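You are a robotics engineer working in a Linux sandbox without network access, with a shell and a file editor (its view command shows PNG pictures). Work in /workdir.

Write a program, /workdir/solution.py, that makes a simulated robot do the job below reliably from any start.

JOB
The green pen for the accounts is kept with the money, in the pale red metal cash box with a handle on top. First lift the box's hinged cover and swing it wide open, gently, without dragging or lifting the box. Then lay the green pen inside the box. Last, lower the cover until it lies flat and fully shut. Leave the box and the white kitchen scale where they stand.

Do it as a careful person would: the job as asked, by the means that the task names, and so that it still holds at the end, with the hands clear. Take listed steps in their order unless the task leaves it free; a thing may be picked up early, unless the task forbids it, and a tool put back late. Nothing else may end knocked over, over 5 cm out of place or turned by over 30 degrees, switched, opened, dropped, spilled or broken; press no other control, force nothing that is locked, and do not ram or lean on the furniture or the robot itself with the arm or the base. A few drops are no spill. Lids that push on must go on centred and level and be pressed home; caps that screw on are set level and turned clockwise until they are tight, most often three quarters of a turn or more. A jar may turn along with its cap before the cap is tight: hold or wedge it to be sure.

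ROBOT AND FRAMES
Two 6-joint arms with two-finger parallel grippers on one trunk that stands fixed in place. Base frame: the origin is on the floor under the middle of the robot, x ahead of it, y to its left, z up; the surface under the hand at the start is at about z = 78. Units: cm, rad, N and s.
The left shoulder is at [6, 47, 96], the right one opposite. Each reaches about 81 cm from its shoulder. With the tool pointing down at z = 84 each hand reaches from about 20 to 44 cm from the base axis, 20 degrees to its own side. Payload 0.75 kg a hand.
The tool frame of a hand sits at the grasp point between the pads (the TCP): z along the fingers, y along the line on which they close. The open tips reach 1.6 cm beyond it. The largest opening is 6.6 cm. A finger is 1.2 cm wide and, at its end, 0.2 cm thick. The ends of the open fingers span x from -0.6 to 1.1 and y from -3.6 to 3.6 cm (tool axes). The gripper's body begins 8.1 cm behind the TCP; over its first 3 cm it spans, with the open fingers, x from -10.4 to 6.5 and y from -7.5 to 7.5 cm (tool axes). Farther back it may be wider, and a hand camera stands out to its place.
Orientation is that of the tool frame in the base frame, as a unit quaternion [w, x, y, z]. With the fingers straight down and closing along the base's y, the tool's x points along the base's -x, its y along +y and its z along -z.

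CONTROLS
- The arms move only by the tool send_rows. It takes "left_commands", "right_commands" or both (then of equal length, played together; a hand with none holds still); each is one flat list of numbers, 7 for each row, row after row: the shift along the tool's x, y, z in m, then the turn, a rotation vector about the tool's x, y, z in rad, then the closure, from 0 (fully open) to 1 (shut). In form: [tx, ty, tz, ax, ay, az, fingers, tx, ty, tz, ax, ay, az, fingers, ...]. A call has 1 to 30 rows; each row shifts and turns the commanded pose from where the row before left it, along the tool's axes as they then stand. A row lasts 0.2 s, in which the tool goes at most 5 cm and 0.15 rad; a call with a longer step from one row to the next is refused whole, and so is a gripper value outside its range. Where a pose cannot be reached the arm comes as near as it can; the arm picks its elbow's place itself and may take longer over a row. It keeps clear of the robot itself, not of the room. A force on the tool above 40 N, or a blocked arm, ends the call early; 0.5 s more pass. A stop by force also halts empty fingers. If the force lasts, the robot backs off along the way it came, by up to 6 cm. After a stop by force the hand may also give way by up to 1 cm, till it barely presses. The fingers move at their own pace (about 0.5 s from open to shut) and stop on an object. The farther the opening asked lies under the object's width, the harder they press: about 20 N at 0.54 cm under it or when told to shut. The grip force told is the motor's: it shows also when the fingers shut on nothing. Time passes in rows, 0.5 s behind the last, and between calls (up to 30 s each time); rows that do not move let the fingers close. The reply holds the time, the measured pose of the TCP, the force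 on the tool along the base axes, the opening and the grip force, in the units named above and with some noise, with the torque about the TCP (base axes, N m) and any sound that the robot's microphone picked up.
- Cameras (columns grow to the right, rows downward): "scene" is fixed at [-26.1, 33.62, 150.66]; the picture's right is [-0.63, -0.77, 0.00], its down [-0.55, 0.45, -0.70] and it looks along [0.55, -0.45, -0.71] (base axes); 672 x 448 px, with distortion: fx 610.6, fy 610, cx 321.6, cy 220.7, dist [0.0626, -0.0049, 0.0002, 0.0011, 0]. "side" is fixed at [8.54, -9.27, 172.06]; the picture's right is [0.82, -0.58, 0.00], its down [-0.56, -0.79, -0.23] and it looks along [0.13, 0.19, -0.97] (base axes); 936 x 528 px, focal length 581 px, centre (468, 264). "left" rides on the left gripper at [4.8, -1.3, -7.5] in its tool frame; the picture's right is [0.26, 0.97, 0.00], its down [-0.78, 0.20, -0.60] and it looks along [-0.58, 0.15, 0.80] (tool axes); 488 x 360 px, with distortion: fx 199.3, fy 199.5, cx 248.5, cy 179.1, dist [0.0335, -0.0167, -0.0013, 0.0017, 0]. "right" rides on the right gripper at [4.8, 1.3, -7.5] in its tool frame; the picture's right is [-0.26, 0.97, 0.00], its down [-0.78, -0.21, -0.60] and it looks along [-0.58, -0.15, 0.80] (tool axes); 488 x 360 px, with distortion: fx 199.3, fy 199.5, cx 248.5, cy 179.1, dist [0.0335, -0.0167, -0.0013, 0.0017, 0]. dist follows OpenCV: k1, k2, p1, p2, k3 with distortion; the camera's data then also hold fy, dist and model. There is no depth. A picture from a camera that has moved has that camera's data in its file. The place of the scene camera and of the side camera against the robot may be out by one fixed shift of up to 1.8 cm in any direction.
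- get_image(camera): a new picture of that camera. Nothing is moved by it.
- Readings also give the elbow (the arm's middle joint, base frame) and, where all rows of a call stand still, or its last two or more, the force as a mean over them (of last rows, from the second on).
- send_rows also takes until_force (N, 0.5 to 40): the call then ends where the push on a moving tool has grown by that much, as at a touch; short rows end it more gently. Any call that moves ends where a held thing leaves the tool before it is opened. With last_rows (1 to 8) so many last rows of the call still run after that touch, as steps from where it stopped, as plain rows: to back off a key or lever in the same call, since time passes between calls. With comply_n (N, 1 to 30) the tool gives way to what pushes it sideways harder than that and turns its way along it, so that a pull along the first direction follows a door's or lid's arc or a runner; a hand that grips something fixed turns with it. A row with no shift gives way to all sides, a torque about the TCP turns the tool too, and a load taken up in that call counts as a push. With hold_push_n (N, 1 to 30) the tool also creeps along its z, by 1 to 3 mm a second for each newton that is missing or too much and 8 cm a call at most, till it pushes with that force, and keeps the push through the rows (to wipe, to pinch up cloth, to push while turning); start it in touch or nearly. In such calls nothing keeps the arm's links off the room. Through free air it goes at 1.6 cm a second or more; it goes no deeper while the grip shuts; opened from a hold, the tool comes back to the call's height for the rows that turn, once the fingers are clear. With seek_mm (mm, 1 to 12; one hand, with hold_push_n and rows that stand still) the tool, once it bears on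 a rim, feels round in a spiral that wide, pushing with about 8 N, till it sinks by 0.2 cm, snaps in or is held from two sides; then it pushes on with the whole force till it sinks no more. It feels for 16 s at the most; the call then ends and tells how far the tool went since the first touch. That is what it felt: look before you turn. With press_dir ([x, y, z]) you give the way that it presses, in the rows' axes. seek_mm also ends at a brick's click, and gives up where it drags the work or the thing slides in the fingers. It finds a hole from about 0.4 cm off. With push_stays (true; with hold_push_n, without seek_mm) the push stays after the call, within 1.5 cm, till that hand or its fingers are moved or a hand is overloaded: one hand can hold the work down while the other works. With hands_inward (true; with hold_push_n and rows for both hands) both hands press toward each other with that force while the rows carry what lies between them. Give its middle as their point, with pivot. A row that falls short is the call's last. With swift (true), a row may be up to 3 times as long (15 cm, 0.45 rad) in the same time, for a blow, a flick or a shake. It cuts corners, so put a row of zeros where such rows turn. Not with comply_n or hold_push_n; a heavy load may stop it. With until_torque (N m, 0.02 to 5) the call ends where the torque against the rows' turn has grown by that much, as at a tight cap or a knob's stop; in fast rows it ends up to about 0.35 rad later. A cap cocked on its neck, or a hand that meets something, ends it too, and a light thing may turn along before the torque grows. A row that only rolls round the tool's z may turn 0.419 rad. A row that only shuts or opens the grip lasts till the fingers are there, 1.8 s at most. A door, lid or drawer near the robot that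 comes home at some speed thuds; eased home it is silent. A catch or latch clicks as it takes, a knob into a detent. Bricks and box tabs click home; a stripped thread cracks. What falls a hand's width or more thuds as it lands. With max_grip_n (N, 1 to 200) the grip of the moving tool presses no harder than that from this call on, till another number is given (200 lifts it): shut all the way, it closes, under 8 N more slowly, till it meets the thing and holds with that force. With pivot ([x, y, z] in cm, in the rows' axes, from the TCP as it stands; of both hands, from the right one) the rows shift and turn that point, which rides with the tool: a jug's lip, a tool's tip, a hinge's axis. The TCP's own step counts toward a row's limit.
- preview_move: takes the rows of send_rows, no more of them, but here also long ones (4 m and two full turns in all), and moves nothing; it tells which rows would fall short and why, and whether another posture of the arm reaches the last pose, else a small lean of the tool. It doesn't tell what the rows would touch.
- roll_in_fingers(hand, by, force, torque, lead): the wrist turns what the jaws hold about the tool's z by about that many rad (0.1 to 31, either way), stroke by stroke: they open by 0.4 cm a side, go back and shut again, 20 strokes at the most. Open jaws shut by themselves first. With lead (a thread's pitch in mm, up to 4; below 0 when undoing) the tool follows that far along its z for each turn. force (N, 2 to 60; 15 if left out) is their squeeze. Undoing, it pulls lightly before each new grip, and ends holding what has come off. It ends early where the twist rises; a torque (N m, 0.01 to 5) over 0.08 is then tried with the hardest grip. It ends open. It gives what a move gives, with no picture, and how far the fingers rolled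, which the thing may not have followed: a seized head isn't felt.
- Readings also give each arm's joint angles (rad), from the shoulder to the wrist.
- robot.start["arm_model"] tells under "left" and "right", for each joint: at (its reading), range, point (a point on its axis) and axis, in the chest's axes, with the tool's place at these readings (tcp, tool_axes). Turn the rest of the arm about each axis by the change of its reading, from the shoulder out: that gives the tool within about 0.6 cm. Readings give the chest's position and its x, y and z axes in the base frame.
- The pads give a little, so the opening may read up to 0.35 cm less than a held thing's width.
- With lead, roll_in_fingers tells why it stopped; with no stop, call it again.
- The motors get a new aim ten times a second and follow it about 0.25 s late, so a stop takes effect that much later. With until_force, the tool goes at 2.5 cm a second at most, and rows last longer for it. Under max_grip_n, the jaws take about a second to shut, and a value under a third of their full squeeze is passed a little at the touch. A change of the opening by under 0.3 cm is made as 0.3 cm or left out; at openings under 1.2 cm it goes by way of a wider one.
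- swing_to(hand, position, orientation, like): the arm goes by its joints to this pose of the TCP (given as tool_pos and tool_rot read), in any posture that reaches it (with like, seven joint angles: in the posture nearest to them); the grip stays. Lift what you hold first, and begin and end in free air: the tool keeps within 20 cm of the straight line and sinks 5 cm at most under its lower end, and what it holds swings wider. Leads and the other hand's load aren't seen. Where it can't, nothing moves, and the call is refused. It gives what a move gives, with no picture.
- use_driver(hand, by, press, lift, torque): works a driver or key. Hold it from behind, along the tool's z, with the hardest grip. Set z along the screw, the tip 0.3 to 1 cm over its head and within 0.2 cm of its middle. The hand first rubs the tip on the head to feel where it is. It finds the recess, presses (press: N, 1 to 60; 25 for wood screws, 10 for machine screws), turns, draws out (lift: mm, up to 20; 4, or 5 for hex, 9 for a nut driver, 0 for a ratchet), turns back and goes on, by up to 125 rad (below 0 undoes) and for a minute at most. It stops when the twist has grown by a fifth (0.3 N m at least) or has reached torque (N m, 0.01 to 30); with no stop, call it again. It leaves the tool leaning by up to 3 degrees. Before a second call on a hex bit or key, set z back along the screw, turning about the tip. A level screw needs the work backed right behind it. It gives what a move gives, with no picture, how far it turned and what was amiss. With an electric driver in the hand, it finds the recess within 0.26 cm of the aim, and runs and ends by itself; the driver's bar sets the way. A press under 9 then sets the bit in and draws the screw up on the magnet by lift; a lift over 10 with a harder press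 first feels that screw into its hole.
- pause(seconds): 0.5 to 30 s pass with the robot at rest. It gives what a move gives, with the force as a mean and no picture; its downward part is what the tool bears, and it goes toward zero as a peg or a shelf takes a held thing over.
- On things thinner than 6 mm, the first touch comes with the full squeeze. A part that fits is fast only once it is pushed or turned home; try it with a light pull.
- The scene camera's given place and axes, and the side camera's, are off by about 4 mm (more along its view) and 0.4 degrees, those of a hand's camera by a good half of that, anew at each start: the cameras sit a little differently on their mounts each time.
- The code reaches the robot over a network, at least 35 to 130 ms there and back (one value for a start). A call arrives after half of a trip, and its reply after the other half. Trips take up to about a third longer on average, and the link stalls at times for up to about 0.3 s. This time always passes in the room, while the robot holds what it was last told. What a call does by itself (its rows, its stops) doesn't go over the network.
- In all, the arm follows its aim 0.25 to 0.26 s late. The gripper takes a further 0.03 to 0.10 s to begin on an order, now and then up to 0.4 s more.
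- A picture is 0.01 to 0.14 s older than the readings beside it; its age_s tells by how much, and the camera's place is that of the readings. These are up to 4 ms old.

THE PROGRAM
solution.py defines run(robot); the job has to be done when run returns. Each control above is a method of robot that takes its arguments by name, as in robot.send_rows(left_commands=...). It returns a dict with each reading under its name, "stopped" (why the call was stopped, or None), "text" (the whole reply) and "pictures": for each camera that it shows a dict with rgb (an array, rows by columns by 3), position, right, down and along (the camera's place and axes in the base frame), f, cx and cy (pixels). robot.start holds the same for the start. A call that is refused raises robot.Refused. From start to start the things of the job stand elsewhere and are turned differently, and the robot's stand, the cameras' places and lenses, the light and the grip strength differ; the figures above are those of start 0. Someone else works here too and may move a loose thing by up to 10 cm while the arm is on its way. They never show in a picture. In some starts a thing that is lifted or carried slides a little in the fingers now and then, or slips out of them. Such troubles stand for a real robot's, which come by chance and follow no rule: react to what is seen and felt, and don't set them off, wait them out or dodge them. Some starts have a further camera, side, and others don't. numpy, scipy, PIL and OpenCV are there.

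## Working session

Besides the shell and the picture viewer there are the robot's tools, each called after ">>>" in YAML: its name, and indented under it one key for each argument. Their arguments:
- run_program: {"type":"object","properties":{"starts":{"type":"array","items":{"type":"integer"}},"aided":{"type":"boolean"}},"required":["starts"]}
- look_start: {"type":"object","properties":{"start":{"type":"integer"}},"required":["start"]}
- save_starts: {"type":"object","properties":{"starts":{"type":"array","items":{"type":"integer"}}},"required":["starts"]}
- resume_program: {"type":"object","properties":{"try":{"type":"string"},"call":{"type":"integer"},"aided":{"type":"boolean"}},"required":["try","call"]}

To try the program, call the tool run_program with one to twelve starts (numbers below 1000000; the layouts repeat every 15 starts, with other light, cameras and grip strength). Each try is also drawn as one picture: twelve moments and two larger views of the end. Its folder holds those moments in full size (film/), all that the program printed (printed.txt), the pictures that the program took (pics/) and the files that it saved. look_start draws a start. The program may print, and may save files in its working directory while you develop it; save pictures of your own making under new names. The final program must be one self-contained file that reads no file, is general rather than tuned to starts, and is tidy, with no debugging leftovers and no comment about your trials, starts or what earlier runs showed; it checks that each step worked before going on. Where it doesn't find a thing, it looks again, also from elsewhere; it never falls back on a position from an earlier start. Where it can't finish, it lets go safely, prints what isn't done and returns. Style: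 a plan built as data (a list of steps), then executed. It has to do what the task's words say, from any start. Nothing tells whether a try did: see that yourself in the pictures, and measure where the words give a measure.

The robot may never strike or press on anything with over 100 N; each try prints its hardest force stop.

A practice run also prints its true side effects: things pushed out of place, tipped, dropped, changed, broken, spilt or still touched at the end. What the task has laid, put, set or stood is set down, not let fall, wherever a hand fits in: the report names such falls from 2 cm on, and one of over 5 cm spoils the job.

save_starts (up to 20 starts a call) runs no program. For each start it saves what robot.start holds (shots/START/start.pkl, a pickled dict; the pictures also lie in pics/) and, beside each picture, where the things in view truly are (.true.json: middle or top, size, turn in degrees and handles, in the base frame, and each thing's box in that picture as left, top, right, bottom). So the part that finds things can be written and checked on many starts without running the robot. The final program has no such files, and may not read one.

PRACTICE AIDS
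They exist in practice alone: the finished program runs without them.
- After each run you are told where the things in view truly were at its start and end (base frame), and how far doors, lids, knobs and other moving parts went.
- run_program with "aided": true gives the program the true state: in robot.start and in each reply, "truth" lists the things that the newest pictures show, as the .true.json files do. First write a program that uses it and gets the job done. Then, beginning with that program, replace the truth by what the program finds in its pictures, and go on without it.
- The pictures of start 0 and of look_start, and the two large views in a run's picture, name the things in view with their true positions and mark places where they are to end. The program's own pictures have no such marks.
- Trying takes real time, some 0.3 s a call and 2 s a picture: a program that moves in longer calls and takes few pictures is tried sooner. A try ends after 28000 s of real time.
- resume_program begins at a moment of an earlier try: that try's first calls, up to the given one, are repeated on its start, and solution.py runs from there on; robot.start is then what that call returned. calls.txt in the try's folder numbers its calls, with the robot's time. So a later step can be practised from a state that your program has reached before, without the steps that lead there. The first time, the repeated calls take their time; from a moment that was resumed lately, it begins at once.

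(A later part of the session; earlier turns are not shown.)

```bash
cd /workdir; cat src/a_head.py src/b_vision.py
```

```text
"""Opens the cash box, lays the green pen in it and shuts it again.

The cover falls shut unless it is swung past upright, and a cabinet hangs right behind it, so
the hands share the swing: the left one moves it by the handle near shut, the right one takes
its side edge between the open fingers for the rest. The right hand also carries the pen.
Lengths are in cm. The box frame has its origin in the middle of the hinge, x backward, z up.
"""
from contextlib import suppress
from dataclasses import dataclass, field, replace
from typing import Callable, NamedTuple

import cv2
import numpy as np
from scipy.ndimage import map_coordinates
from scipy.spatial.transform import Rotation

TABLE_Z = 78.0
HINGE_HEIGHT = 6.1
BODY_LOW, BODY_HIGH = (-14.1, -9.92, -5.66), (-0.17, 9.92, -0.1)
COVER_LOW, COVER_HIGH = (-14.25, -10.0, -0.1), (-0.2, 10.0, 0.95)
BODY_ROUND, COVER_ROUND = 0.85, 0.7
HANDLE = np.array([-11.6, 0.0, 3.5])
BAR_RADIUS, BAR_REACH = 0.33, 2.0
X, Y, Z = np.eye(3)


# ---------------------------------------------------------------- geometry

def unit(v):
    return np.asarray(v, float) / np.linalg.norm(v)


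def turn(vector):
    return Rotation.from_rotvec(vector).as_matrix()


def about(axis, degrees):
    return turn(np.radians(degrees) * axis)


def turn_vector(matrix):
    return Rotation.from_matrix(matrix).as_rotvec()


def tool_axes(along, closing):
    """The orientation whose fingers point along one way and close as nearly as can be along another."""
    z = unit(along)
    y = unit(closing - z * (z @ closing))
    return np.column_stack([np.cross(y, z), y, z])


# ---------------------------------------------------------------- pictures

BLEACHING = 0.64
ROOM_TINT = np.array([0.19, 0.13])
ROBOT_GREY = np.array([0.095, 0.08])
BOX_PINK = np.array([0.335, 0.185])


class View:
    """A picture freed of distortion. Its camera may be turned a little about `pivot`."""

    def __init__(self, picture, pivot=None):
        self.focal = np.array([picture["f"], picture.get("fy", picture["f"])])
        self.centre = np.array([picture["cx"], picture["cy"]])
        self.position = np.array(picture["position"], float)
        self.axes = np.column_stack([picture["right"], picture["down"], picture["along"]])
        self.on_hand = pivot is not None
        self.pivot = np.array(pivot, float) if self.on_hand else self.position
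        matrix = np.array([[self.focal[0], 0, self.centre[0]], [0, self.focal[1], self.centre[1]], [0, 0, 1]])
        rgb = np.asarray(picture["rgb"], np.float32)
        distortion = np.array(picture.get("dist", np.zeros(5)), float)
        maps = cv2.initUndistortRectifyMap(matrix, distortion, None, matrix, rgb.shape[1::-1], cv2.CV_32FC1)
        rgb = cv2.remap(rgb, *maps, cv2.INTER_LINEAR, borderMode=cv2.BORDER_REPLICATE)
        self.rgb = white_balanced(cv2.GaussianBlur(rgb, (0, 0), 0.7))

    def placed(self, skew):
        error = turn(skew)
        return self.pivot + error @ (self.position - self.pivot), error @ self.axes

    def project(self, points, skew):
        position, axes = self.placed(skew)
        local = (points - position) @ axes
        return local[..., :2] / np.maximum(local[..., 2:], 0.5) * self.focal + self.centre

    def on_level(self, pixels, height, skew):
        position, axes = self.placed(skew)
        rays = np.column_stack([(pixels - self.centre) / self.focal, np.ones(len(pixels))]) @ axes.T
        return position + rays * (height - position[2]) / np.minimum(rays[:, 2:], -1e-3)

    def shows(self, pixels, margin=2):
        return np.all((pixels >= margin) & (pixels <= np.array(self.rgb.shape[1::-1]) - 1 - margin), axis=-1)

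    def colours(self, pixels):
        where = [pixels[..., 1], pixels[..., 0]]
        return np.stack([map_coordinates(self.rgb[..., c], where, order=1, mode="nearest") for c in range(3)], -1)

    def lookup(self, image, pixels):
        """The values of a map of this picture at these pixels; 0 outside it."""
        index = np.clip(np.rint(pixels), 0, np.array(image.shape[::-1]) - 1).astype(int)
        return image[index[..., 1], index[..., 0]] * self.shows(pixels)


def chroma(rgb):
    """Log red over green and log green over blue, which shade hardly changes."""
    logs = np.log(rgb + 3.0)
    return logs[..., :2] - logs[..., 1:]


def vividness(rgb):
    """How much of its chroma a colour keeps: the cameras bleach what is bright."""
    return 1 - BLEACHING * (rgb[..., :1] / 255) ** 2


def without_cast(rgb, cast):
    gains = np.exp([-cast[0], 0, cast[1]]).astype(np.float32)
    return rgb * gains / np.sqrt(1 + BLEACHING * (rgb / 255) ** 2 * (gains ** 2 - 1))


def white_balanced(rgb):
    """Finds the camera's colour cast roughly by the picture's mean, then by the robot's dark grey parts."""
    samples = cv2.blur(rgb, (5, 5))[::3, ::3].reshape(-1, 3)
    dark = samples[(samples[:, 1] > 12) & (samples[:, 1] < 80)]
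    cast = chroma(samples.mean(axis=0)) - ROOM_TINT
    for width in (0.1, 0.07, 0.05, 0.05):
        off = chroma(without_cast(dark, cast)) - ROBOT_GREY
        weights = np.exp(-0.5 * np.sum((off / width) ** 2, axis=1))
        cast = cast + weights @ off / (weights.sum() + 20)
    return without_cast(rgb, 0.9 * cast)


def pinkness(rgb, shade):
    off = (chroma(rgb) - shade * vividness(rgb)) / 0.06
    return np.exp(-0.5 * np.sum(off ** 2, axis=-1)) * np.clip((rgb[..., 0] - 15) / 20, 0, 1)


def looks_like_robot(rgb):
    return (np.abs(chroma(rgb) - ROBOT_GREY + 0.02).max(axis=-1) < 0.11) & (rgb[..., 1] < 85)


# ---------------------------------------------------------------- finding the box

@dataclass
class Box:
    """The box as one camera places it. `skew` is that camera's turn from where it is read to be.

    `support` and `share` tell how much of the outline lies on edges, `surprise` how unlikely the place was.
    """
    hinge: np.ndarray
    yaw: float = 0.0
    angle: float = 0.0
    skew: np.ndarray = field(default_factory=lambda: np.zeros(3))
    support: int = 0
    share: float = 0.0
    surprise: float = 0.0

    @property
    def trusted(self):
        return self.support >= 50 and self.share >= 0.6 and self.surprise < 40

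    @property
    def table(self):
        return self.hinge[2] - HINGE_HEIGHT

    def axes(self, angle=0.0):
        return about(Z, self.yaw) @ about(Y, angle)

    def point(self, local, angle=0.0):
        return self.hinge + np.asarray(local) @ self.axes(angle).T

    def local(self, point):
        return (point - self.hinge) @ self.axes()

    def holds(self, point):
        """Whether the point lies in the box or over it."""
        x, y, _ = self.local(point)
        return BODY_LOW[0] < x < BODY_HIGH[0] and abs(y) < 7


class Spread(NamedTuple):
    """How far the truth may lie from a guess at the box, in cm and degrees."""
    level: float
    height: float
    yaw: float
    angle: float
    skew: float


def rounded_block(low, high, radius):
    corners = []
    for quarter, (x, y) in enumerate([(high[0], high[1]), (low[0], high[1]), (low[0], low[1]), (high[0], low[1])]):
        middle = np.array([x, y]) - radius * np.sign([x - (low[0] + high[0]) / 2, y])
        for a in np.radians(90 * quarter + np.array([0, 45, 90])):
            corners += [[*(middle + radius * np.array([np.cos(a), np.sin(a)])), z] for z in (low[2], high[2])]
    return np.array(corners)


BODY = rounded_block(BODY_LOW, BODY_HIGH, BODY_ROUND)
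COVER = rounded_block(COVER_LOW, COVER_HIGH, COVER_ROUND)


def outline(view, box):
    """Points where the box's pink ends: place in their part, whether on the cover, pixel, normal away from it."""
    parts = [(BODY, 0.0), (COVER, box.angle)]
    corners = [view.project(box.point(block, angle), box.skew).astype(np.float32) for block, angle in parts]
    hulls = [cv2.convexHull(c, returnPoints=False)[:, 0] for c in corners]
    found = []

    def add(start, stop, part, spacing, wanted):
        count = int(np.linalg.norm(stop - start) / spacing)
        places = start + np.outer((np.arange(count) + 0.5) / max(count, 1), stop - start)
        pixels = view.project(box.point(places, parts[part][1]), box.skew)
        if count >= 3 and np.linalg.norm(pixels[-1] - pixels[0]) > 3:
            normal = unit((pixels[-1] - pixels[0]) @ [[0, -1], [1, 0]])
            found.extend([*place, part, *pixel, *normal] for place, pixel in zip(places, pixels)
                         if view.shows(pixel, 4) and wanted(pixel + normal))

    def depth_in(part, pixel):
        return cv2.pointPolygonTest(corners[part][hulls[part]], tuple(map(float, pixel)), True)

    for part, (block, _) in enumerate(parts):
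        for i, j in zip(hulls[part], np.roll(hulls[part], -1)):
            add(block[i], block[j], part, 0.5, lambda pixel: depth_in(1 - part, pixel) < 0)
    sight = HANDLE - (view.position - box.hinge) @ box.axes(box.angle)
    if sight[2] < 0 and view.focal[0] * BAR_RADIUS / np.linalg.norm(sight) > 2.5:
        for along in (Y, -Y):
            flank = HANDLE + BAR_RADIUS * unit(np.cross(sight, along))
            add(flank - BAR_REACH * along, flank + BAR_REACH * along, 1, 0.2, lambda pixel: depth_in(1, pixel) > 6)
    found = np.array(found).reshape(-1, 8)
    return found[:, :3], found[:, 3] > 0, found[:, 4:6], found[:, 6:]


def edges_near(view, pixels, normals, reach, shade):
    """Along each normal, the clearest step from pink to something else, and how clear it is."""
    offsets = np.arange(-reach - 3, reach + 3.1, 0.5)
    line = pixels[:, None] + offsets[:, None] * normals[:, None]
    sideways = (normals @ [[0, 1], [-1, 0]])[:, None]
    profile = np.mean([view.colours(line + k * sideways) for k in (-1.5, 0, 1.5)], axis=0)
    inside = (profile[:, :-12] + profile[:, 2:-10]) / 2
    outside = (profile[:, 10:-2] + profile[:, 12:]) / 2
    slope = np.linalg.norm(profile[:, 7:-5] - profile[:, 5:-7], axis=-1)
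    pink_in, pink_out = pinkness(inside, shade), pinkness(outside, shade)
    darkening = np.clip(1 - outside.sum(-1) / (inside.sum(-1) + 1), 0, 1)
    clarity = np.clip(pink_in - pink_out + 0.4 * pink_in * darkening, 0, 1) * view.shows(line[:, 6:-6], 3)
    score = np.sqrt(slope) * clarity * np.exp(-0.5 * (offsets[6:-6] / reach) ** 2)
    rows, best = np.arange(len(pixels)), score.argmax(axis=1)
    window = np.clip(best[:, None] + np.arange(-3, 4), 0, slope.shape[1] - 1)
    weights = slope[rows[:, None], window] ** 3 + 1e-9
    offset = np.sum(weights * offsets[6:-6][window], axis=1) / weights.sum(axis=1)
    hidden = looks_like_robot(outside[rows, best])
    return pixels + offset[:, None] * normals, np.where(hidden, 0, clarity[rows, best])


def cover_top(view, box):
    """Pixels spread over as much of the cover's top as is in the picture."""
    top = [[x, y, COVER_HIGH[2]] for x in np.linspace(-13, -1, 9) for y in np.linspace(-9, 9, 13)]
    pixels = view.project(box.point(top, box.angle), box.skew)
    return pixels[view.shows(pixels)]


def own_shade(view, box):
    """The colour that the box has in this picture."""
    colours = view.colours(cover_top(view, box))
    shade = BOX_PINK
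    for _ in range(3):
        weights = pinkness(colours, shade)
        shade = (weights @ (chroma(colours) / vividness(colours)) + 5 * BOX_PINK) / (weights.sum() + 5)
    return shade


def looks_shut(view, box):
    """A raised cover seen edge-on gives much the same outline as a shut one, but no plain top."""
    pixels = cover_top(view, replace(box, angle=0.0))
    pixels = pixels[~looks_like_robot(view.colours(pixels))]
    brightness = cv2.GaussianBlur(np.log(view.rgb[..., 0] + 10), (0, 0), 1.0)
    return np.sum(view.lookup(np.hypot(*np.gradient(brightness)), pixels) > 0.02) < 0.42 * len(pixels)


def fit_box(view, guess, spread, reaches=(12, 8, 5, 3, 3), prior=None):
    """Moves the guess till its outline lies on the picture's edges, keeping near the prior."""
    def values(box):
        return np.r_[box.hinge, box.yaw, box.angle, np.degrees(box.skew)]

    def boxed(v):
        return Box(v[:3], v[3], v[4], np.radians(v[5:]))

    def pixels_of(v):
        box = boxed(v)
        points = np.where(on_cover[:, None], box.point(places, box.angle), box.point(places))
        return view.project(points, box.skew)

    expected, v = values(prior or guess), values(guess)
    stiffness = np.diag(np.repeat(spread, [2, 1, 1, 1, 3]) ** -2.0)
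    for reach in reaches:
        places, on_cover, pixels, normals = outline(view, boxed(v))
        if len(places) < 10:
            return replace(guess, support=0, share=0.0)
        targets, clarity = edges_near(view, pixels, normals, reach, own_shade(view, boxed(v)))
        for scale in np.array([0.5, 0.3, 0.2, 0.15]) * reach + 0.3:
            now = pixels_of(v)
            miss = np.sum((targets - now) * normals, axis=1)
            slopes = np.column_stack([np.sum((pixels_of(v + 0.01 * e) - now) * normals, axis=1) / 0.01
                                      for e in np.eye(8)])
            weighted = slopes.T * np.minimum(clarity / 0.4, 1) / (1 + (miss / scale) ** 2) ** 2
            v = v + np.linalg.solve(weighted @ slopes + stiffness, weighted @ miss + stiffness @ (expected - v))
    agree = (clarity > 0.15) & (np.abs(miss) < 1.5)
    free = ~looks_like_robot(view.colours(pixels + 3 * normals))
    surprise = (v - expected) @ stiffness @ (v - expected) + ((boxed(v).table - TABLE_Z) / 0.6) ** 2
    return replace(boxed(v), support=agree.sum(), share=agree.sum() / max(1, np.sum(agree | free)), surprise=surprise)


def search_box(view, guesses, shifts):
    """The few of these guesses, each moved by one of the shifts, that pink best fills and does not overflow."""
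    rgb = cv2.GaussianBlur(view.rgb, (0, 0), 1.2)
    pink = np.where(looks_like_robot(rgb), 0, pinkness(rgb, BOX_PINK) * np.clip(rgb[..., 0] / 110, 0, 1) - 0.3)
    tiles = np.rint(shifts / 12)
    ranked = []
    for guess in guesses:
        for tile in np.unique(tiles, axis=0):
            hinges = guess.hinge + shifts[np.all(tiles == tile, axis=1)]
            box = replace(guess, hinge=hinges.mean(axis=0))
            places, on_cover, _, normals = (part[::3] for part in outline(view, box))
            if len(places) < 5:
                continue
            rim = np.where(on_cover[:, None], box.point(places, box.angle), box.point(places))
            step = view.focal[0] / np.linalg.norm(rim - view.position, axis=1, keepdims=True) * normals
            shifted = view.project(rim + (hinges - box.hinge)[:, None], box.skew)
            scores = sum(weight * view.lookup(pink, shifted + depth * step).sum(axis=1)
                         for depth, weight in ((-3.0, 0.5), (-1.5, 0.7), (-0.6, 1), (0.6, -1), (1.5, -0.4)))
            ranked.append((scores.max(), replace(box, hinge=hinges[scores.argmax()])))
    return [box for score, box in sorted(ranked, key=lambda entry: -entry[0])[:4] if score > 0]


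def lattice(first, second, span, step):
    """Shifts along two directions, up to `span` each way."""
    amounts = np.arange(-span, span + step / 2, step)
    return np.array([a * first + b * second for a in amounts for b in amounts])


def best_fit(fits):
    return max(fits, key=lambda box: box.support * box.share - box.surprise)


def locate_box(view, guess, spread, angles=()):
    """The best fit near the guess, tried from each of the angles and from shifts across the line of sight."""
    sight = unit(guess.point(np.mean(BODY, axis=0)) - view.position)
    across = unit(np.cross(sight, view.axes[:, 1]))
    guesses = [replace(guess, angle=angle) for angle in {guess.angle, *angles}]
    seeds = search_box(view, guesses, lattice(across, np.cross(sight, across), 2.5 * spread.level, spread.level / 4))
    box = best_fit(fit_box(view, seed, spread, prior=guess) for seed in [*guesses, *seeds])
    for _ in range(2):
        box = best_fit([box, fit_box(view, box, spread, (24, 16, 12, 8, 5, 3, 3), guess)])
    return box


def search_table(view, angles):
    """The best fit anywhere on the table."""
    middle = np.array([47.0, 0.0, TABLE_Z + HINGE_HEIGHT])
    guesses = [Box(middle, yaw, angle) for yaw in (-10, 0, 10) for angle in angles]
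    shifts = lattice(X, Y, 27, 1.0)
    spread = Spread(3.0, 1.0, 6.0, 4.0, 3.0) if view.on_hand else Spread(3.0, 0.1, 6.0, 0.5, 0.1)
    fits = [fit_box(view, seed, spread) for seed in search_box(view, guesses, shifts[np.abs(shifts[:, 0]) < 19])]
    return best_fit([guesses[0], *fits])
```

```bash
cd /workdir; cat src/c_pen.py src/d_hand.py src/e_poses.py
```

```text
# ---------------------------------------------------------------- finding the pen

PEN_RADIUS = 0.5
BARREL_LENGTH = 8.0
BARREL_TO_MIDDLE = 2.2
GRIP_GREY = np.array([0.135, 0.115, -0.9])
SCALE_HEIGHT, BOX_FLOOR_HEIGHT = 2.0, 0.6


@dataclass
class Pen:
    """The green barrel's centre, level direction and length. `tipward` > 0: the tip lies along `way`."""
    centre: np.ndarray
    way: np.ndarray
    length: float
    tipward: float
    on_white: bool

    @property
    def middle(self):
        return self.centre + np.copysign(BARREL_TO_MIDDLE, self.tipward) * self.way

    def facing(self, direction):
        return self if self.way @ direction > 0 else replace(self, way=-self.way, tipward=-self.tipward)


def green_mask(view):
    rgb = view.rgb
    lead = rgb[..., 1] - np.maximum(rgb[..., 0], rgb[..., 2])
    return ((lead > 0.13 * rgb[..., 1] + 1.5) & (chroma(rgb)[..., 1] > 0.12)).astype(np.uint8)


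def find_pens(view, skew, ground):
    """Green streaks of a barrel's size that lie alone on ground of this height, the likeliest first."""
    green = green_mask(view)
    count, labels = cv2.connectedComponents(cv2.dilate(green, np.ones((7, 7), np.uint8)))
    pens = []
    for label in range(1, count):
        pixels = np.argwhere((labels == label) & (green > 0))[:, ::-1]
        if len(pixels) < 15:
            continue
        points = view.on_level(pixels, ground + PEN_RADIUS, skew)
        centre = points.mean(axis=0)
        way = np.linalg.svd(points - centre, full_matrices=False)[2][0]
        across = np.cross(Z, way)
        low, high = np.percentile((points - centre) @ way, [1, 99])
        width = np.ptp(np.percentile((points - centre) @ across, [5, 95]))
        if not (4.0 < high - low < 11.5 and width < 2.2):
            continue
        centre, half = centre + way * (low + high) / 2, (high - low) / 2

        def strip(start, stop, aside=0.0):
            return view.project(centre + np.outer(np.linspace(start, stop, 12), way) + aside * across, skew)

        def like_grip(line):
            colours = view.colours(line)
            shades = np.column_stack([chroma(colours), np.log((colours[:, 1] + 3) / (barrel_green + 3))])
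            likeness = np.exp(-0.5 * np.sum(((shades - GRIP_GREY) / (0.08, 0.08, 0.3)) ** 2, axis=1))
            return np.mean(np.where(view.shows(line), likeness, 0.25))

        beside = np.vstack([strip(-half, half, aside) for aside in (-2.5, -1.7, 1.7, 2.5)])
        if view.lookup(green, beside).mean() > 0.08:
            continue
        barrel_green = np.median(view.colours(strip(-half, half))[:, 1])
        ends = [like_grip(strip(*span)) - 0.7 * min(like_grip(strip(*span, aside)) for aside in (-1.2, 1.2))
                for span in ((half + 0.5, half + 2.5), (-half - 0.5, -half - 2.5))]
        on_white = np.mean(view.colours(beside).min(axis=1) > 170) > 0.7
        pens.append(Pen(centre, way, 2 * half, ends[0] - ends[1], on_white).facing(Y + 0.45 * X))
    return sorted(pens, key=lambda pen: abs(pen.length - BARREL_LENGTH) / 4 - abs(pen.tipward))


def still_lies_there(view, skew, pen):
    barrel = pen.centre + np.outer(np.linspace(-0.5, 0.5, 15) * BARREL_LENGTH, pen.way)
    near_green = cv2.dilate(green_mask(view), np.ones((21, 21), np.uint8))
    return view.lookup(near_green, view.project(barrel, skew)).mean() > 0.5


# ---------------------------------------------------------------- moving a hand

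WIDEST = 6.6
FINGER_TIPS = 1.6
ROW_TURN = 0.12
SAG = 0.7
FREE_GRIP = 20


class Trouble(Exception):
    """A step did not go as it should."""


@dataclass
class Pose:
    position: np.ndarray
    axes: np.ndarray

    def shifted(self, by):
        return Pose(self.position + by, self.axes)

    def backed(self, distance):
        return self.shifted(-distance * self.axes[:, 2])


class Hand:
    """One arm. Its joints are soft, so it keeps the commanded pose (`aim`) beside the measured one."""

    def __init__(self, robot, name, readings):
        self.robot, self.name, self.readings = robot, name, readings
        self.aim = self.pose
        self.closure = 0.0

    @property
    def pose(self):
        w, x, y, z = self.readings[f"{self.name}_tool_rot"]
        return Pose(np.array(self.readings[f"{self.name}_tool_pos"]), Rotation.from_quat([x, y, z, w]).as_matrix())

    @property
    def width(self):
        return self.readings[f"{self.name}_gripper_width"]

    @property
    def level(self):
        return self.pose.axes[2, 2] > -0.6

    @property
    def upward_force(self):
        return self.readings[f"{self.name}_wrist_force"][2]

    def view(self):
        picture = self.robot.get_image(camera=self.name)["pictures"][self.name]
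        return View(picture, self.pose.position)

    def take_in(self, reply):
        self.readings.update(reply)
        if reply["stopped"]:
            self.aim = self.pose
            raise Trouble(f"the {self.name} arm was stopped: {reply['stopped']}")

    def send(self, rows, **options):
        for first in range(0, len(rows), 30):
            commands = [float(value) for row in rows[first:first + 30] for value in row]
            self.take_in(self.robot.send_rows(**{f"{self.name}_commands": commands}, **options))

    def move(self, *path, pace=2.5, width=None, **options):
        """Commands the poses in turn, at `pace` cm a row."""
        if width is not None:
            self.closure = 1 - width / WIDEST
            options["max_grip_n"] = FREE_GRIP
        rows = []
        for goal in path:
            shift, twist = goal.position - self.aim.position, turn_vector(self.aim.axes.T @ goal.axes)
            count = int(max(np.linalg.norm(shift) / pace, np.linalg.norm(twist) / ROW_TURN)) + 1
            for row in range(count):
                axes = self.aim.axes @ turn(twist * row / count)
                rows.append([*(shift @ axes / count / 100), *(twist / count), self.closure])
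            self.aim = goal
        self.send(rows, **options)

    def follow(self, *path, pace=1.0, **options):
        """Moves through the poses, allowing for how far the hand now trails its aim."""
        lead, twist = self.aim.position - self.pose.position, self.aim.axes @ self.pose.axes.T
        self.move(*(Pose(goal.position + lead, twist @ goal.axes) for goal in path), pace=pace, **options)

    def relax(self):
        """Brings the aim back to where the hand rests without creeping."""
        self.move(self.pose.shifted(SAG * Z))

    def miss(self, goal):
        return np.linalg.norm(goal.position - self.pose.position)

    def settle(self, goal, tolerance=0.15, tries=5):
        for _ in range(tries):
            if self.miss(goal) > tolerance:
                self.follow(goal)
        if self.miss(goal) > 1.5:
            raise Trouble(f"the {self.name} hand cannot get to its place")

    def reach(self, *path, tolerance=0.15, **options):
        self.move(*path, **options)
        self.settle(path[-1], tolerance)

    def feel_down(self, step, count, limit):
        """Sinks step by step till the upward force passes the limit."""
        for _ in range(count):
            self.move(self.aim.shifted(-step * Z))
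            if self.upward_force > limit:
                return

    def swing(self, goal, like):
        """Goes by the joints, to change the arm's posture."""
        x, y, z, w = map(float, Rotation.from_matrix(goal.axes).as_quat())
        self.aim = goal
        self.take_in(self.robot.swing_to(hand=self.name, position=goal.position.tolist(),
                                         orientation=[w, x, y, z], like=list(like)))

    def open(self, width, rows=3):
        """Eases the fingers to this opening."""
        closures = np.linspace(1 - self.width / WIDEST, 1 - width / WIDEST, rows + 1)[1:].clip(0, 1)
        self.closure = closures[-1]
        self.send([[0] * 6 + [closure] for closure in closures])

    def grip(self, force):
        self.closure = 1.0
        self.send([[0] * 6 + [1.0]] * 4, max_grip_n=force)


# ---------------------------------------------------------------- where the hands go

HANDOVER = 28.0
HANDLE_TILT = 25.0
HANDLE_OPENING = 2.8
EASY_REACH = 54.0
WRIST_TO_TCP = 20.0
LEFT_SHOULDER = np.array([6.0, 47.0, 96.0])
LEFT_REST = Pose(np.array([14.0, 28.0, 104.0]), tool_axes(-Z, X))
RIGHT_REST = Pose(np.array([14.0, -40.0, 102.0]), tool_axes(-Z, -X + 0.5 * Y))
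LEVEL_POSTURE = (0.8, 0.2, 0.0, 2.2, 0.0, -0.7, -1.0)
UPRIGHT_POSTURE = (1.0, -0.1, 0.0, 1.7, 0.0, 1.5, 0.2)

FORK_OPENING = 4.6
# Cover angle: the forking hand's place in the cover's frame, then its heading, pitch and roll.
FORK_TABLE = {28: (-9.8, -9.3, 0.6, 55, 19, 28),
              60: (-9.4, -8.8, 0.4, 55, 7, 52),
              80: (-8.0, -8.6, 0.3, 54, 0, 64),
              100: (-7.3, -8.5, 0.1, 53, -3, 72)}

PEN_OPENING = 2.8
PEN_LEAN = 19.0
PEN_GRIP_OFFSET = 2.2
PEN_DEPTH = 1.25
PEN_IN_BOX = np.array([-8.1, -0.6, -4.35])
PEN_OVER_BOX = np.array([-10.3, -0.6, 4.0])
LAYING_TILT = 10.0
AMPLE_ROOM = 1.3
PLATFORM = (-50, -80, 0), (18, 80, 83.5)
CABINET = (-2.5, -80, 15), (50, 80, 100)
RAISED_COVER = (-0.5, -10, -6), (20, 10, 14.5)
BACK_OF_TABLE = (-9.5, -200, -9), (50, 200, -1)
BOX_BODY = BODY_LOW, BODY_HIGH
BOX_WALLS = [((-30, -30, -9), (-13.8, 30, -0.1)), ((-30, -30, -9), (0, -9.6, -0.1)), ((-30, 9.6, -9), (0, 30, -0.1))]


def as_read(box, position, axes):
    """The pose to ask for, so that the hand whose camera placed the box truly has these axes."""
    return Pose(position, turn(-box.skew) @ axes)


def handle_pose(box, angle, short_by=0.5):
    """The left hand on the handle, tilted clear of the cabinet and leaning as far as its reach needs."""
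    for lean in range(0, 36, 2):
        upright = box.axes() @ about(Y, -HANDLE_TILT - 0.45 * lean) @ tool_axes(-Z, X)
        axes = upright @ about(Y, -lean)
        if np.linalg.norm(box.point(HANDLE, HANDOVER) - WRIST_TO_TCP * axes[:, 2] - LEFT_SHOULDER) < EASY_REACH:
            break
    return as_read(box, box.point(HANDLE, angle) - short_by * upright[:, 2], axes)


def handle_angle(box, pose):
    """The cover's angle when the left hand holds the handle in this pose."""
    x, _, z = box.local(pose.position + box.point(HANDLE) - handle_pose(box, 0).position)
    return np.degrees(np.arctan2(z, -x) - np.arctan2(HANDLE[2], -HANDLE[0]))


def watching_pose(box):
    """The left hand out of the cover's sweep, with the body and the cover in its camera's view."""
    return Pose(box.point((-20, 0, 15)), box.axes() @ about(Y, -42) @ tool_axes(-Z, X) @ about(Y, -8))


def fork_pose(box, angle, inward=0.0):
    """The right hand with the cover's right edge loosely between its fingers."""
    *place, heading, pitch, roll = (np.interp(angle, list(FORK_TABLE), column)
                                    for column in zip(*FORK_TABLE.values()))
    axes = tool_axes(about(Z, heading) @ about(Y, pitch) @ X, -about(Y, roll) @ Z)
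    return as_read(box, box.point(place + inward * X, angle), box.axes() @ axes)


def levelling_pose(box):
    """Where the right arm changes its posture, well away from the cabinet."""
    return Pose(box.point((-24, -21, 15)), fork_pose(box, HANDOVER).axes)


def pen_pose(box, middle, way, tilt):
    """The right hand on a level pen, leaning toward its shoulder and tilted about the pen."""
    axes = about(way, -tilt) @ tool_axes(-Z, np.cross(Z, way)) @ about(Y, -PEN_LEAN)
    return as_read(box, middle - PEN_GRIP_OFFSET * way - PEN_DEPTH * axes[:, 2], axes)


def hand_outline(opening):
    """Points on the fingers, their rails, the camera with its bracket, and the wrist, in the tool frame."""
    fingers = [[side * (0.6 + back / 3), finger * (opening / 2 + 0.25 + 0.4 * back), FINGER_TIPS - back]
               for back in np.linspace(0, 6.6, 12) for side in (-1, 0, 1) for finger in (-1, 1)]
    rails = [[x, y, z] for x in (-2.8, 2.8) for y in (-7.5, 7.5) for z in (-8.1, -10.5)]
    camera = [[x, y, -8.0] for x in (-10.4, 6.5) for y in (-2.4, 2.4)]
    wrist = [[x, y, z] for x in (-3.5, 3.5) for y in (-3.5, 3.5) for z in (-17, -23)]
    return np.array(fingers + rails + camera + wrist)


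def gap(points, low, high):
    """From a block to the nearest of the points; below 0 if one is in it."""
    beyond = np.maximum(low - points, points - high)
    return np.min(np.linalg.norm(np.maximum(beyond, 0), axis=1) + np.minimum(beyond.max(axis=1), 0))


def room(box, pose, tool_points, blocks):
    """The gap, up to ample, to these blocks of the box's frame, the cover, the cabinet and the robot's platform."""
    points = pose.position + tool_points @ pose.axes.T
    gaps = [gap(box.local(points), *block) for block in (*blocks, RAISED_COVER, CABINET)]
    return min(AMPLE_ROOM, gap(points, *PLATFORM), *gaps)


def picking_room(box, pen, pose):
    return room(box, pose, hand_outline(PEN_OPENING), BOX_WALLS if box.holds(pen.middle) else [BOX_BODY])


def picking_pose(box, pen):
    """The least tilted pose on the pen that leaves the hand room."""
    poses = [pen_pose(box, pen.middle, pen.way, tilt) for tilt in sorted(range(-28, 29, 4), key=abs)]
    return max(poses, key=lambda pose: picking_room(box, pen, pose))


def drawn_inward(box, pose):
    """The pose with the pen moved in from the table's edge, as far as the box leaves room."""
    way = -about(Y, PEN_LEAN) @ X
    pen = PEN_DEPTH * Z + np.outer(PEN_GRIP_OFFSET + np.linspace(-7.5, 7.5, 11), way)
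    points = np.vstack([hand_outline(2 * PEN_RADIUS), pen])
    while room(box, pose.shifted(X / 2), points, [BOX_BODY, BACK_OF_TABLE]) >= AMPLE_ROOM:
        pose = pose.shifted(X / 2)
    return pose


def laying_pose(box, place=PEN_IN_BOX):
    return pen_pose(box, box.point(place), box.axes() @ Y, LAYING_TILT)


def peering_pose(box):
    """The right hand's camera over the open box."""
    return laying_pose(box, (-12.8, -6.6, 8.6))


def scouting_poses(box):
    """The right hand's camera over the free part of the table, stretch by stretch."""
    axes = tool_axes(-Z, -X)
    return [as_read(box, np.array([max(box.hinge[0] - 19, 23), box.hinge[1] - aside, 98.0]), axes)
            for aside in (28, 14, 42)]
```

```bash
cd /workdir; cat src/f_job.py
```

```text
# ---------------------------------------------------------------- the job

SHUT, AJAR, HALF_OPEN, STEEP, WIDE_ENOUGH, WIDE_OPEN = 4.0, 15.0, 45.0, 72.0, 86.0, 92.0
ANY_ANGLE = (0, 15, 30, 45, 60, 75, 90)
BAR_WIDTHS, PEN_WIDTHS = (0.35, 1.1), (0.6, 1.5)
LOOSE = Spread(level=2.5, height=1.5, yaw=0.5, angle=3.0, skew=5.0)
FIRM = Spread(level=0.6, height=0.5, yaw=0.7, angle=3.0, skew=1.5)
SWINGING = Spread(level=0.5, height=0.4, yaw=0.7, angle=10.0, skew=1.0)
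WATCHED = Spread(level=0.5, height=0.2, yaw=1.5, angle=8.0, skew=0.4)
FIXED_CAMERAS = ("scene", "side")


def require(condition, complaint):
    if not condition:
        raise Trouble(complaint)


class Job:
    """What is known so far, and the steps.

    A hand lies off its readings by an amount that changes with its posture, so the box is kept
    as each sees it: `box` and `handle_box` by the left hand from afar and at the handle, `fork_box`
    and `pen_box` by the right hand held level and upright. `angle` tells how far the cover is open.
    """

    def __init__(self, robot):
        readings = dict(robot.start)
        self.robot = robot
        self.left, self.right = Hand(robot, "left", readings), Hand(robot, "right", readings)
        self.box = self.handle_box = self.fork_box = self.pen_box = None
        self.fork_angle = self.levelled_at = self.pen = self.picked_at = None
        self.angle = 0.0
        self.on_handle = self.pen_laid = self.pen_inside = self.shut = False

    @property
    def forked(self):
        return self.fork_angle is not None

    @property
    def has_pen(self):
        return self.right.closure == 1 and PEN_WIDTHS[0] < self.right.width < PEN_WIDTHS[1]

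    # ---- looking

    def fixed_views(self):
        for name in FIXED_CAMERAS:
            if name in self.robot.start["pictures"]:
                yield View(self.robot.get_image(camera=name)["pictures"][name])

    def find_box(self):
        views = [View(picture) for name, picture in self.robot.start["pictures"].items() if name in FIXED_CAMERAS]
        self.rest_hands()
        box = best_fit(search_table(view, [0]) for view in [*views, *self.fixed_views()])
        for y in (8.0, -8.0):
            if not box.trusted:
                self.left.move(watching_pose(Box(np.array([42.0, y, TABLE_Z + HINGE_HEIGHT]))))
                box = search_table(self.left.view(), ANY_ANGLE)
        require(box.trusted, "no cash box is to be seen")
        self.box = replace(box, skew=np.zeros(3))

    def expected(self, earlier):
        """How the right hand should see the box now, given how it saw it earlier, if at all."""
        return replace(earlier or replace(self.box, skew=np.zeros(3)), yaw=self.box.yaw, angle=self.angle)

    def look(self, hand, guess, spread):
        """The box as this hand's camera places it. After a poor fit the hand looks from farther off."""
        for _ in range(3):
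            box = locate_box(hand.view(), guess, spread)
            if box.trusted:
                return box
            hand.move(hand.aim.shifted(np.array([-1.5, -1.0, 1.0])))
            spread = LOOSE
        raise Trouble(f"the {hand.name} camera does not make out the box")

    def box_in(self, view):
        """The box as expected; else near there with its cover at any angle; else anywhere on the table."""
        unsure = LOOSE._replace(angle=8.0)
        fits = []
        for angle, spread in [(self.angle, FIRM), (self.angle, LOOSE), *((angle, unsure) for angle in ANY_ANGLE)]:
            box = locate_box(view, replace(self.box, angle=angle), spread)
            fits.append(box if looks_shut(view, box) == (box.angle < AJAR) else replace(box, share=0.0))
            if len(fits) <= 2 and fits[-1].trusted and fits[-1].share > 0.8 and box.surprise < 12:
                return box
        return best_fit(fits) if best_fit(fits).trusted else search_table(view, ANY_ANGLE)

    def watch_box(self):
        """Takes the left hand to where it sees the whole box. A steep cover's angle is not well seen from there."""
        if self.on_handle:
            return
        farther = np.zeros(3)
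        for _ in range(4):
            self.left.move(watching_pose(self.box).shifted(farther), width=WIDEST, pace=3.5)
            box = self.box_in(self.left.view())
            if not box.trusted:
                farther += (-1.5, 1.5, 1.5)
                continue
            shift, self.box = np.linalg.norm(box.hinge - self.box.hinge), box
            if min(self.angle, box.angle) < STEEP:
                self.angle = box.angle
            if shift < 4:
                return
            self.handle_box = self.pen_box = None
            self.fork_box = self.fork_box if self.forked else None
        self.box = self.box if self.forked else None
        raise Trouble("the box is not where it was seen")

    # ---- the left hand and the handle

    def take_handle(self):
        if self.on_handle:
            return
        left, closed = self.left, self.angle < SHUT
        box = replace(self.handle_box or self.box, angle=0.0 if closed else self.angle)
        for short_by in (9.0, 5.2):
            left.reach(handle_pose(box, box.angle, short_by), width=WIDEST, tolerance=0.5)
            box = self.look(left, box, FIRM._replace(angle=0.2) if closed else FIRM)
        left.follow(handle_pose(box, box.angle, 2.5), width=HANDLE_OPENING)
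        goal = handle_pose(box, box.angle)
        left.settle(goal, 0.25)
        left.grip(6)
        self.on_handle, self.handle_box = True, replace(box, hinge=box.hinge + left.pose.position - goal.position)
        self.check_handle()

    def check_handle(self):
        if not BAR_WIDTHS[0] < self.left.width < BAR_WIDTHS[1]:
            self.release_handle()
            self.handle_box = None
            raise Trouble("the left hand does not hold the handle")

    def swing_handle(self, goal):
        """Small steps along the arc, each making up for the miss of the last, do not drag the light box."""
        left = self.left
        wanted = handle_angle(self.handle_box, left.pose)
        way = np.sign(goal - wanted)
        for _ in range(30):
            self.angle = handle_angle(self.handle_box, left.pose)
            if way * (goal - self.angle) < 1.5:
                return
            wanted += np.clip(goal - wanted, -2, 2)
            left.follow(Pose(handle_pose(self.handle_box, wanted).position, left.pose.axes), pace=0.3)
            self.check_handle()
        raise Trouble("the cover does not follow the handle")

    def lift_cover(self):
        self.swing_handle(HANDOVER)
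        self.left.relax()

    def shut_cover(self):
        """The last stretch goes at a creep, till the hand hardly sinks and the box pushes back."""
        left = self.left
        self.swing_handle(6.0)
        step = 0.3 * unit(self.handle_box.point(HANDLE, -1) - self.handle_box.point(HANDLE, 1))
        forces = [left.upward_force]
        for _ in range(20):
            height = left.pose.position[2]
            left.move(left.aim.shifted(step), pace=0.07)
            forces.append(left.upward_force)
            resting = height - left.pose.position[2] < 0.13 and forces[-1] > np.median(forces) + 3.5
            if resting or handle_angle(self.handle_box, left.pose) < -9:
                break
        self.angle = 0.0

    def release_handle(self):
        """The hand rises nearly straight at first, so that no finger hooks the bar."""
        if not self.on_handle:
            return
        left, box, self.on_handle = self.left, self.handle_box, False
        clear = handle_pose(box, handle_angle(box, left.pose), 6.0)
        left.open(3.0)
        left.settle(left.pose.backed(1.1).shifted(1.1 * Z), 0.7, 4)
        left.follow(clear, pace=2.0)

    def check_shut(self):
        self.watch_box()
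        require(self.angle < SHUT, "the cover is not fully shut")
        self.shut = True

    # ---- the right hand as a fork

    def fork_cover(self):
        if self.forked:
            return
        right, box = self.right, self.expected(self.fork_box)
        opening = FORK_OPENING if self.angle < HALF_OPEN else WIDEST
        if not right.level:
            self.levelled_at = levelling_pose(box)
            right.swing(self.levelled_at, LEVEL_POSTURE)
        for distance, spread in ((14, LOOSE), (6, FIRM)):
            right.reach(fork_pose(box, box.angle).backed(distance), width=opening, tolerance=0.5)
            box = self.look(right, box, spread)
        require(abs(box.angle - self.angle) < 10, "the cover does not stand as it should")
        self.fork_box, self.fork_angle, self.angle = box, box.angle, box.angle
        right.follow(fork_pose(box, box.angle).backed(3), fork_pose(box, box.angle))
        right.settle(fork_pose(box, box.angle), 0.4)

    def steer_fork(self, goal):
        """On the way up the finger slides outward along the cover, so that its friction cannot push the box."""
        rising = goal > self.fork_angle
        for angle in np.linspace(self.fork_angle, goal, int(abs(goal - self.fork_angle) / 9) + 2)[1:]:
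            opening = np.interp(angle, (35, 60, 80), (FORK_OPENING if rising else 2.5, FORK_OPENING, 5.4))
            inward = np.interp(angle, (36, 60), (1.8, 0)) if rising else 0.0
            self.right.follow(fork_pose(self.fork_box, angle, inward), width=opening)
            self.angle += angle - self.fork_angle
            self.fork_angle = angle

    def check_fork(self):
        if self.forked and not self.on_handle and self.angle < max(12, self.fork_angle - 30):
            self.draw_fork_out()
            raise Trouble("the cover is not on the fork")

    def hand_cover_over(self):
        if self.on_handle:
            self.steer_fork(self.fork_box.angle + 11)
            self.angle = self.fork_box.angle
            self.release_handle()
            self.watch_box()
            self.check_fork()

    def sight_cover(self, hand, earlier, spread):
        """Finds the forked cover's angle anew."""
        guess = replace(earlier, angle=self.angle)
        box = locate_box(hand.view(), guess, spread, self.angle + np.arange(-12, 13, 4))
        require(box.trusted, f"the {hand.name} camera has lost sight of the cover")
        self.angle = box.angle
        return box

    def swing_cover_up(self):
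        """The fork's own camera tells how far the cover has come; the steps shrink toward the cabinet."""
        if self.angle < 60:
            self.steer_fork(self.fork_angle + 60 - self.angle)
        box = self.sight_cover(self.right, self.fork_box, SWINGING)
        for _ in range(6):
            before = self.angle
            if before > WIDE_OPEN - 1 or self.fork_angle > 108:
                break
            self.steer_fork(self.fork_angle + np.clip(0.7 * (WIDE_OPEN - before), 1.2, 22))
            box = self.sight_cover(self.right, self.fork_box, SWINGING)
            if WIDE_OPEN - 3 < self.angle < before + 0.4:
                break
        self.fork_box, self.fork_angle = box, self.angle

    def swing_cover_down(self):
        """The left camera tells how far the cover has come."""
        self.steer_fork(min(self.fork_angle, HALF_OPEN))
        for _ in range(6):
            self.box = self.sight_cover(self.left, self.box, WATCHED)
            self.check_fork()
            if self.angle < HANDOVER + 4:
                self.right.relax()
                return
            self.steer_fork(max(self.fork_angle + 0.8 * (HANDOVER - self.angle), HANDOVER - 6))
        raise Trouble("the cover does not come down with the fork")

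    def draw_fork_out(self):
        if not self.forked:
            return
        require(self.on_handle or not AJAR < self.angle < STEEP, "the cover would fall")
        pose, self.fork_angle = fork_pose(self.fork_box, self.fork_angle), None
        self.right.open(WIDEST if self.angle > STEEP else FORK_OPENING)
        self.right.follow(self.right.pose.backed(4))
        self.right.move(pose.backed(12).shifted(2 * Z))

    def check_open(self):
        self.fork_box = self.look(self.right, self.expected(self.fork_box), LOOSE)
        self.angle = self.fork_box.angle
        require(self.angle > WIDE_ENOUGH, "the cover is not wide open")

    # ---- the right hand and the pen

    def pens_in(self, view):
        """The pens that lie on the table, in the box or on the scale."""
        box = self.pen_box
        skew = box.skew if view.on_hand else np.zeros(3)
        pens = find_pens(view, skew, box.table)
        if pens and (pens[0].on_white or box.holds(pens[0].middle)):
            pens = find_pens(view, skew, box.table + (BOX_FLOOR_HEIGHT if box.holds(pens[0].middle) else SCALE_HEIGHT))
        return [pen for pen in pens if 16 < pen.centre[0] < box.hinge[0] + 5 and -55 < box.local(pen.centre)[1] < 15]

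    def look_into_box(self):
        """A pen that only fell in is to be taken up and laid properly, if the hand has room for that."""
        if self.has_pen:
            return
        right, box = self.right, self.expected(self.pen_box)
        if right.miss(peering_pose(box)) > 15:
            right.move(peering_pose(box).shifted(np.array([-5.0, -6.0, 2.0])), pace=3.5)
        for _ in range(1 if self.pen_box else 2):
            right.reach(peering_pose(box), width=WIDEST, tolerance=0.6)
            box = self.look(right, replace(box, angle=self.angle), LOOSE._replace(angle=1.5))
        self.pen_box = box
        self.pen = pen = next((pen for pen in self.pens_in(right.view()) if box.holds(pen.middle)), None)
        self.pen_inside = pen is not None and (self.pen_laid or picking_room(box, pen, picking_pose(box, pen)) < 0)
        if box.angle < WIDE_ENOUGH - 5:
            self.angle = box.angle
            require(self.pen_inside, "the cover has not stayed open")

    def find_pen(self):
        def views():
            for pose in scouting_poses(self.pen_box):
                self.right.move(pose, pace=3.5)
                yield self.right.view()
            yield from self.fixed_views()

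        for view in views():
            pens = [pen for pen in self.pens_in(view) if abs(pen.tipward) > 0.1]
            if pens:
                self.pen = pens[0]
                return
        raise Trouble("the green pen is not to be seen")

    def close_in_on_pen(self):
        """Comes down look by look, and starts afresh from above whenever the pen is not where it was."""
        right, distance = self.right, 11
        for _ in range(16):
            right.reach(picking_pose(self.pen_box, self.pen).backed(distance), width=3.6, tolerance=0.7)
            pens = [pen for pen in self.pens_in(right.view()) if np.linalg.norm(pen.centre - self.pen.centre) < 15]
            require(pens, "the pen is not where it was seen")
            shift = np.linalg.norm(pens[0].middle - self.pen.middle)
            self.pen = pens[0].facing(self.pen.way)
            if shift > 2.5 and distance < 11:
                right.move(right.aim.shifted(6 * Z))
            if shift < 0.4 and distance < 11 and abs(self.pen.length - BARREL_LENGTH) < 1.3:
                return
            distance = 11 if shift > 2.5 else 5
        raise Trouble("the pen does not lie still")

    def grip_pen(self):
        """The pen is thin, so the hand feels for the ground; twice, as the fingers reach farther when nearly shut."""
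        right = self.right
        goal = picking_pose(self.pen_box, self.pen)
        right.settle(goal.backed(2.4), 0.25, 2)
        right.follow(goal.shifted(0.9 * Z), width=PEN_OPENING)
        touch = right.upward_force + 5
        right.feel_down(0.25, 12, touch)
        right.move(right.aim.shifted(0.7 * Z))
        require(still_lies_there(right.view(), self.pen_box.skew, self.pen), "the pen has been moved")
        right.open(1.5)
        right.feel_down(0.15, 10, touch - 2)
        right.move(right.aim.shifted(0.15 * Z))
        self.picked_at, self.pen_laid = right.pose, False
        right.grip(12)
        require(self.has_pen, "the fingers missed the pen")

    def pick_up_pen(self):
        if self.has_pen or self.pen_inside:
            return
        if self.pen is None:
            self.find_pen()
        self.close_in_on_pen()
        self.grip_pen()
        lifted = self.picked_at.shifted(2.8 * Z)
        self.right.settle(lifted, 0.9, 3)
        if not self.pen_box.holds(lifted.position):
            self.right.follow(drawn_inward(self.pen_box, lifted), pace=1.5)

    def raise_right(self):
        """Straight up to where the fingers and the pen pass over the box's rim."""
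        right = self.right
        height = laying_pose(self.pen_box, PEN_OVER_BOX).position[2]
        if right.pose.position[2] < height - 1:
            goal = Pose(right.pose.position * (1, 1, 0) + height * Z, right.aim.axes)
            if self.pen_box.local(goal.position)[0] > PEN_OVER_BOX[0]:
                right.follow(goal.shifted(-4 * Z), pace=1.5)
                goal = goal.shifted(-2 * X)
            right.settle(goal, 0.8)

    def lay_pen(self):
        if self.pen_inside:
            return
        right, box = self.right, self.pen_box
        if not box.holds(right.pose.position) or right.miss(laying_pose(box)) > 7:
            self.raise_right()
            right.follow(laying_pose(box, PEN_OVER_BOX), pace=2.0)
            right.settle(laying_pose(box, PEN_OVER_BOX), 0.6)
            right.settle(laying_pose(box).shifted(5.5 * Z), 0.4, 3)
        for above, tolerance in ((2.0, 0.5), (0.0, 0.3)):
            require(self.has_pen, "the pen has slipped from the fingers")
            right.settle(laying_pose(box).shifted(above * Z), tolerance, 3)
        self.pen_laid = True
        right.open(2.2)
        self.raise_right()
        self.look_into_box()
        require(self.pen_inside, "the pen is not in the box")

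    # ---- getting clear

    def rest_left(self):
        left = self.left
        if self.on_handle or left.miss(LEFT_REST) < 3:
            return
        if self.box and self.box.local(left.pose.position)[0] > -18 and left.pose.position[2] < 100:
            left.move(watching_pose(self.box), width=WIDEST)
        left.move(left.aim.shifted(min(0, 22 - left.aim.position[0]) * X), LEFT_REST, pace=3.5)

    def rest_right(self):
        right = self.right
        if self.forked or self.has_pen or right.miss(RIGHT_REST) < 3:
            return
        if right.level:
            right.move(self.levelled_at)
            right.swing(RIGHT_REST, UPRIGHT_POSTURE)
            return
        if right.closure == 1:
            right.open(2.2)
        if self.pen_box:
            self.raise_right()
        x, y, z = right.aim.position
        right.move(Pose(np.array([min(x, 24), y - 4, max(z, 98)]), right.aim.axes), RIGHT_REST, pace=3.5, width=WIDEST)

    def rest_hands(self):
        self.rest_right()
        self.rest_left()

    def put_pen_back(self):
        if self.has_pen:
            self.raise_right()
            above = self.picked_at.shifted((self.right.pose.position[2] - self.picked_at.position[2]) * Z)
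            self.right.follow(above, self.picked_at.shifted(0.4 * Z))
            self.right.open(2.2)

    def put_cover_down(self):
        if self.on_handle:
            self.draw_fork_out()
            self.shut_cover()
        elif self.forked and self.angle < STEEP:
            self.steer_fork(14)
            self.angle = 0.0


# ---------------------------------------------------------------- the plan

@dataclass
class Step:
    goal: str
    needed: Callable[[Job], bool]
    actions: list


PLAN = [
    Step("find the cash box",
         lambda job: job.box is None,
         [Job.find_box]),
    Step("see how its cover stands",
         lambda job: not job.shut and not job.has_pen,
         [Job.rest_right, Job.watch_box, Job.check_fork]),
    Step("lift the cover by its handle",
         lambda job: not job.pen_inside and job.angle < HALF_OPEN and not job.forked,
         [Job.take_handle, Job.lift_cover]),
    Step("swing the cover wide open",
         lambda job: not job.pen_inside and (job.angle < WIDE_ENOUGH or job.forked),
         [Job.fork_cover, Job.hand_cover_over, Job.swing_cover_up, Job.draw_fork_out, Job.check_open]),
    Step("lay the green pen in the box",
         lambda job: not job.pen_inside,
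         [Job.rest_hands, Job.look_into_box, Job.pick_up_pen, Job.lay_pen]),
    Step("lower the cover",
         lambda job: job.angle > HANDOVER + 8,
         [Job.rest_right, Job.watch_box, Job.fork_cover, Job.swing_cover_down]),
    Step("shut the cover",
         lambda job: not job.shut,
         [Job.take_handle, Job.draw_fork_out, Job.shut_cover, Job.release_handle, Job.check_shut]),
    Step("take the hands clear",
         lambda job: True,
         [Job.rest_hands]),
]
LETTING_GO = [Job.put_pen_back, Job.put_cover_down, Job.release_handle, Job.draw_fork_out, Job.rest_hands]
ATTEMPTS = 8


def run(robot):
    """After any trouble the plan is gone through again, from what is then seen and held."""
    job = Job(robot)
    for _ in range(ATTEMPTS):
        try:
            for number, step in enumerate(PLAN):
                if step.needed(job):
                    for action in step.actions:
                        action(job)
            print("Done: the green pen is in the box and the cover is shut.")
            return
        except (Trouble, robot.Refused) as trouble:
            print(f"Trouble in the step '{step.goal}': {trouble}")
    for action in LETTING_GO:
        with suppress(Trouble, robot.Refused):
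            action(job)
    print("Not done: " + "; ".join(step.goal for step in PLAN[number:]) + ".")
```

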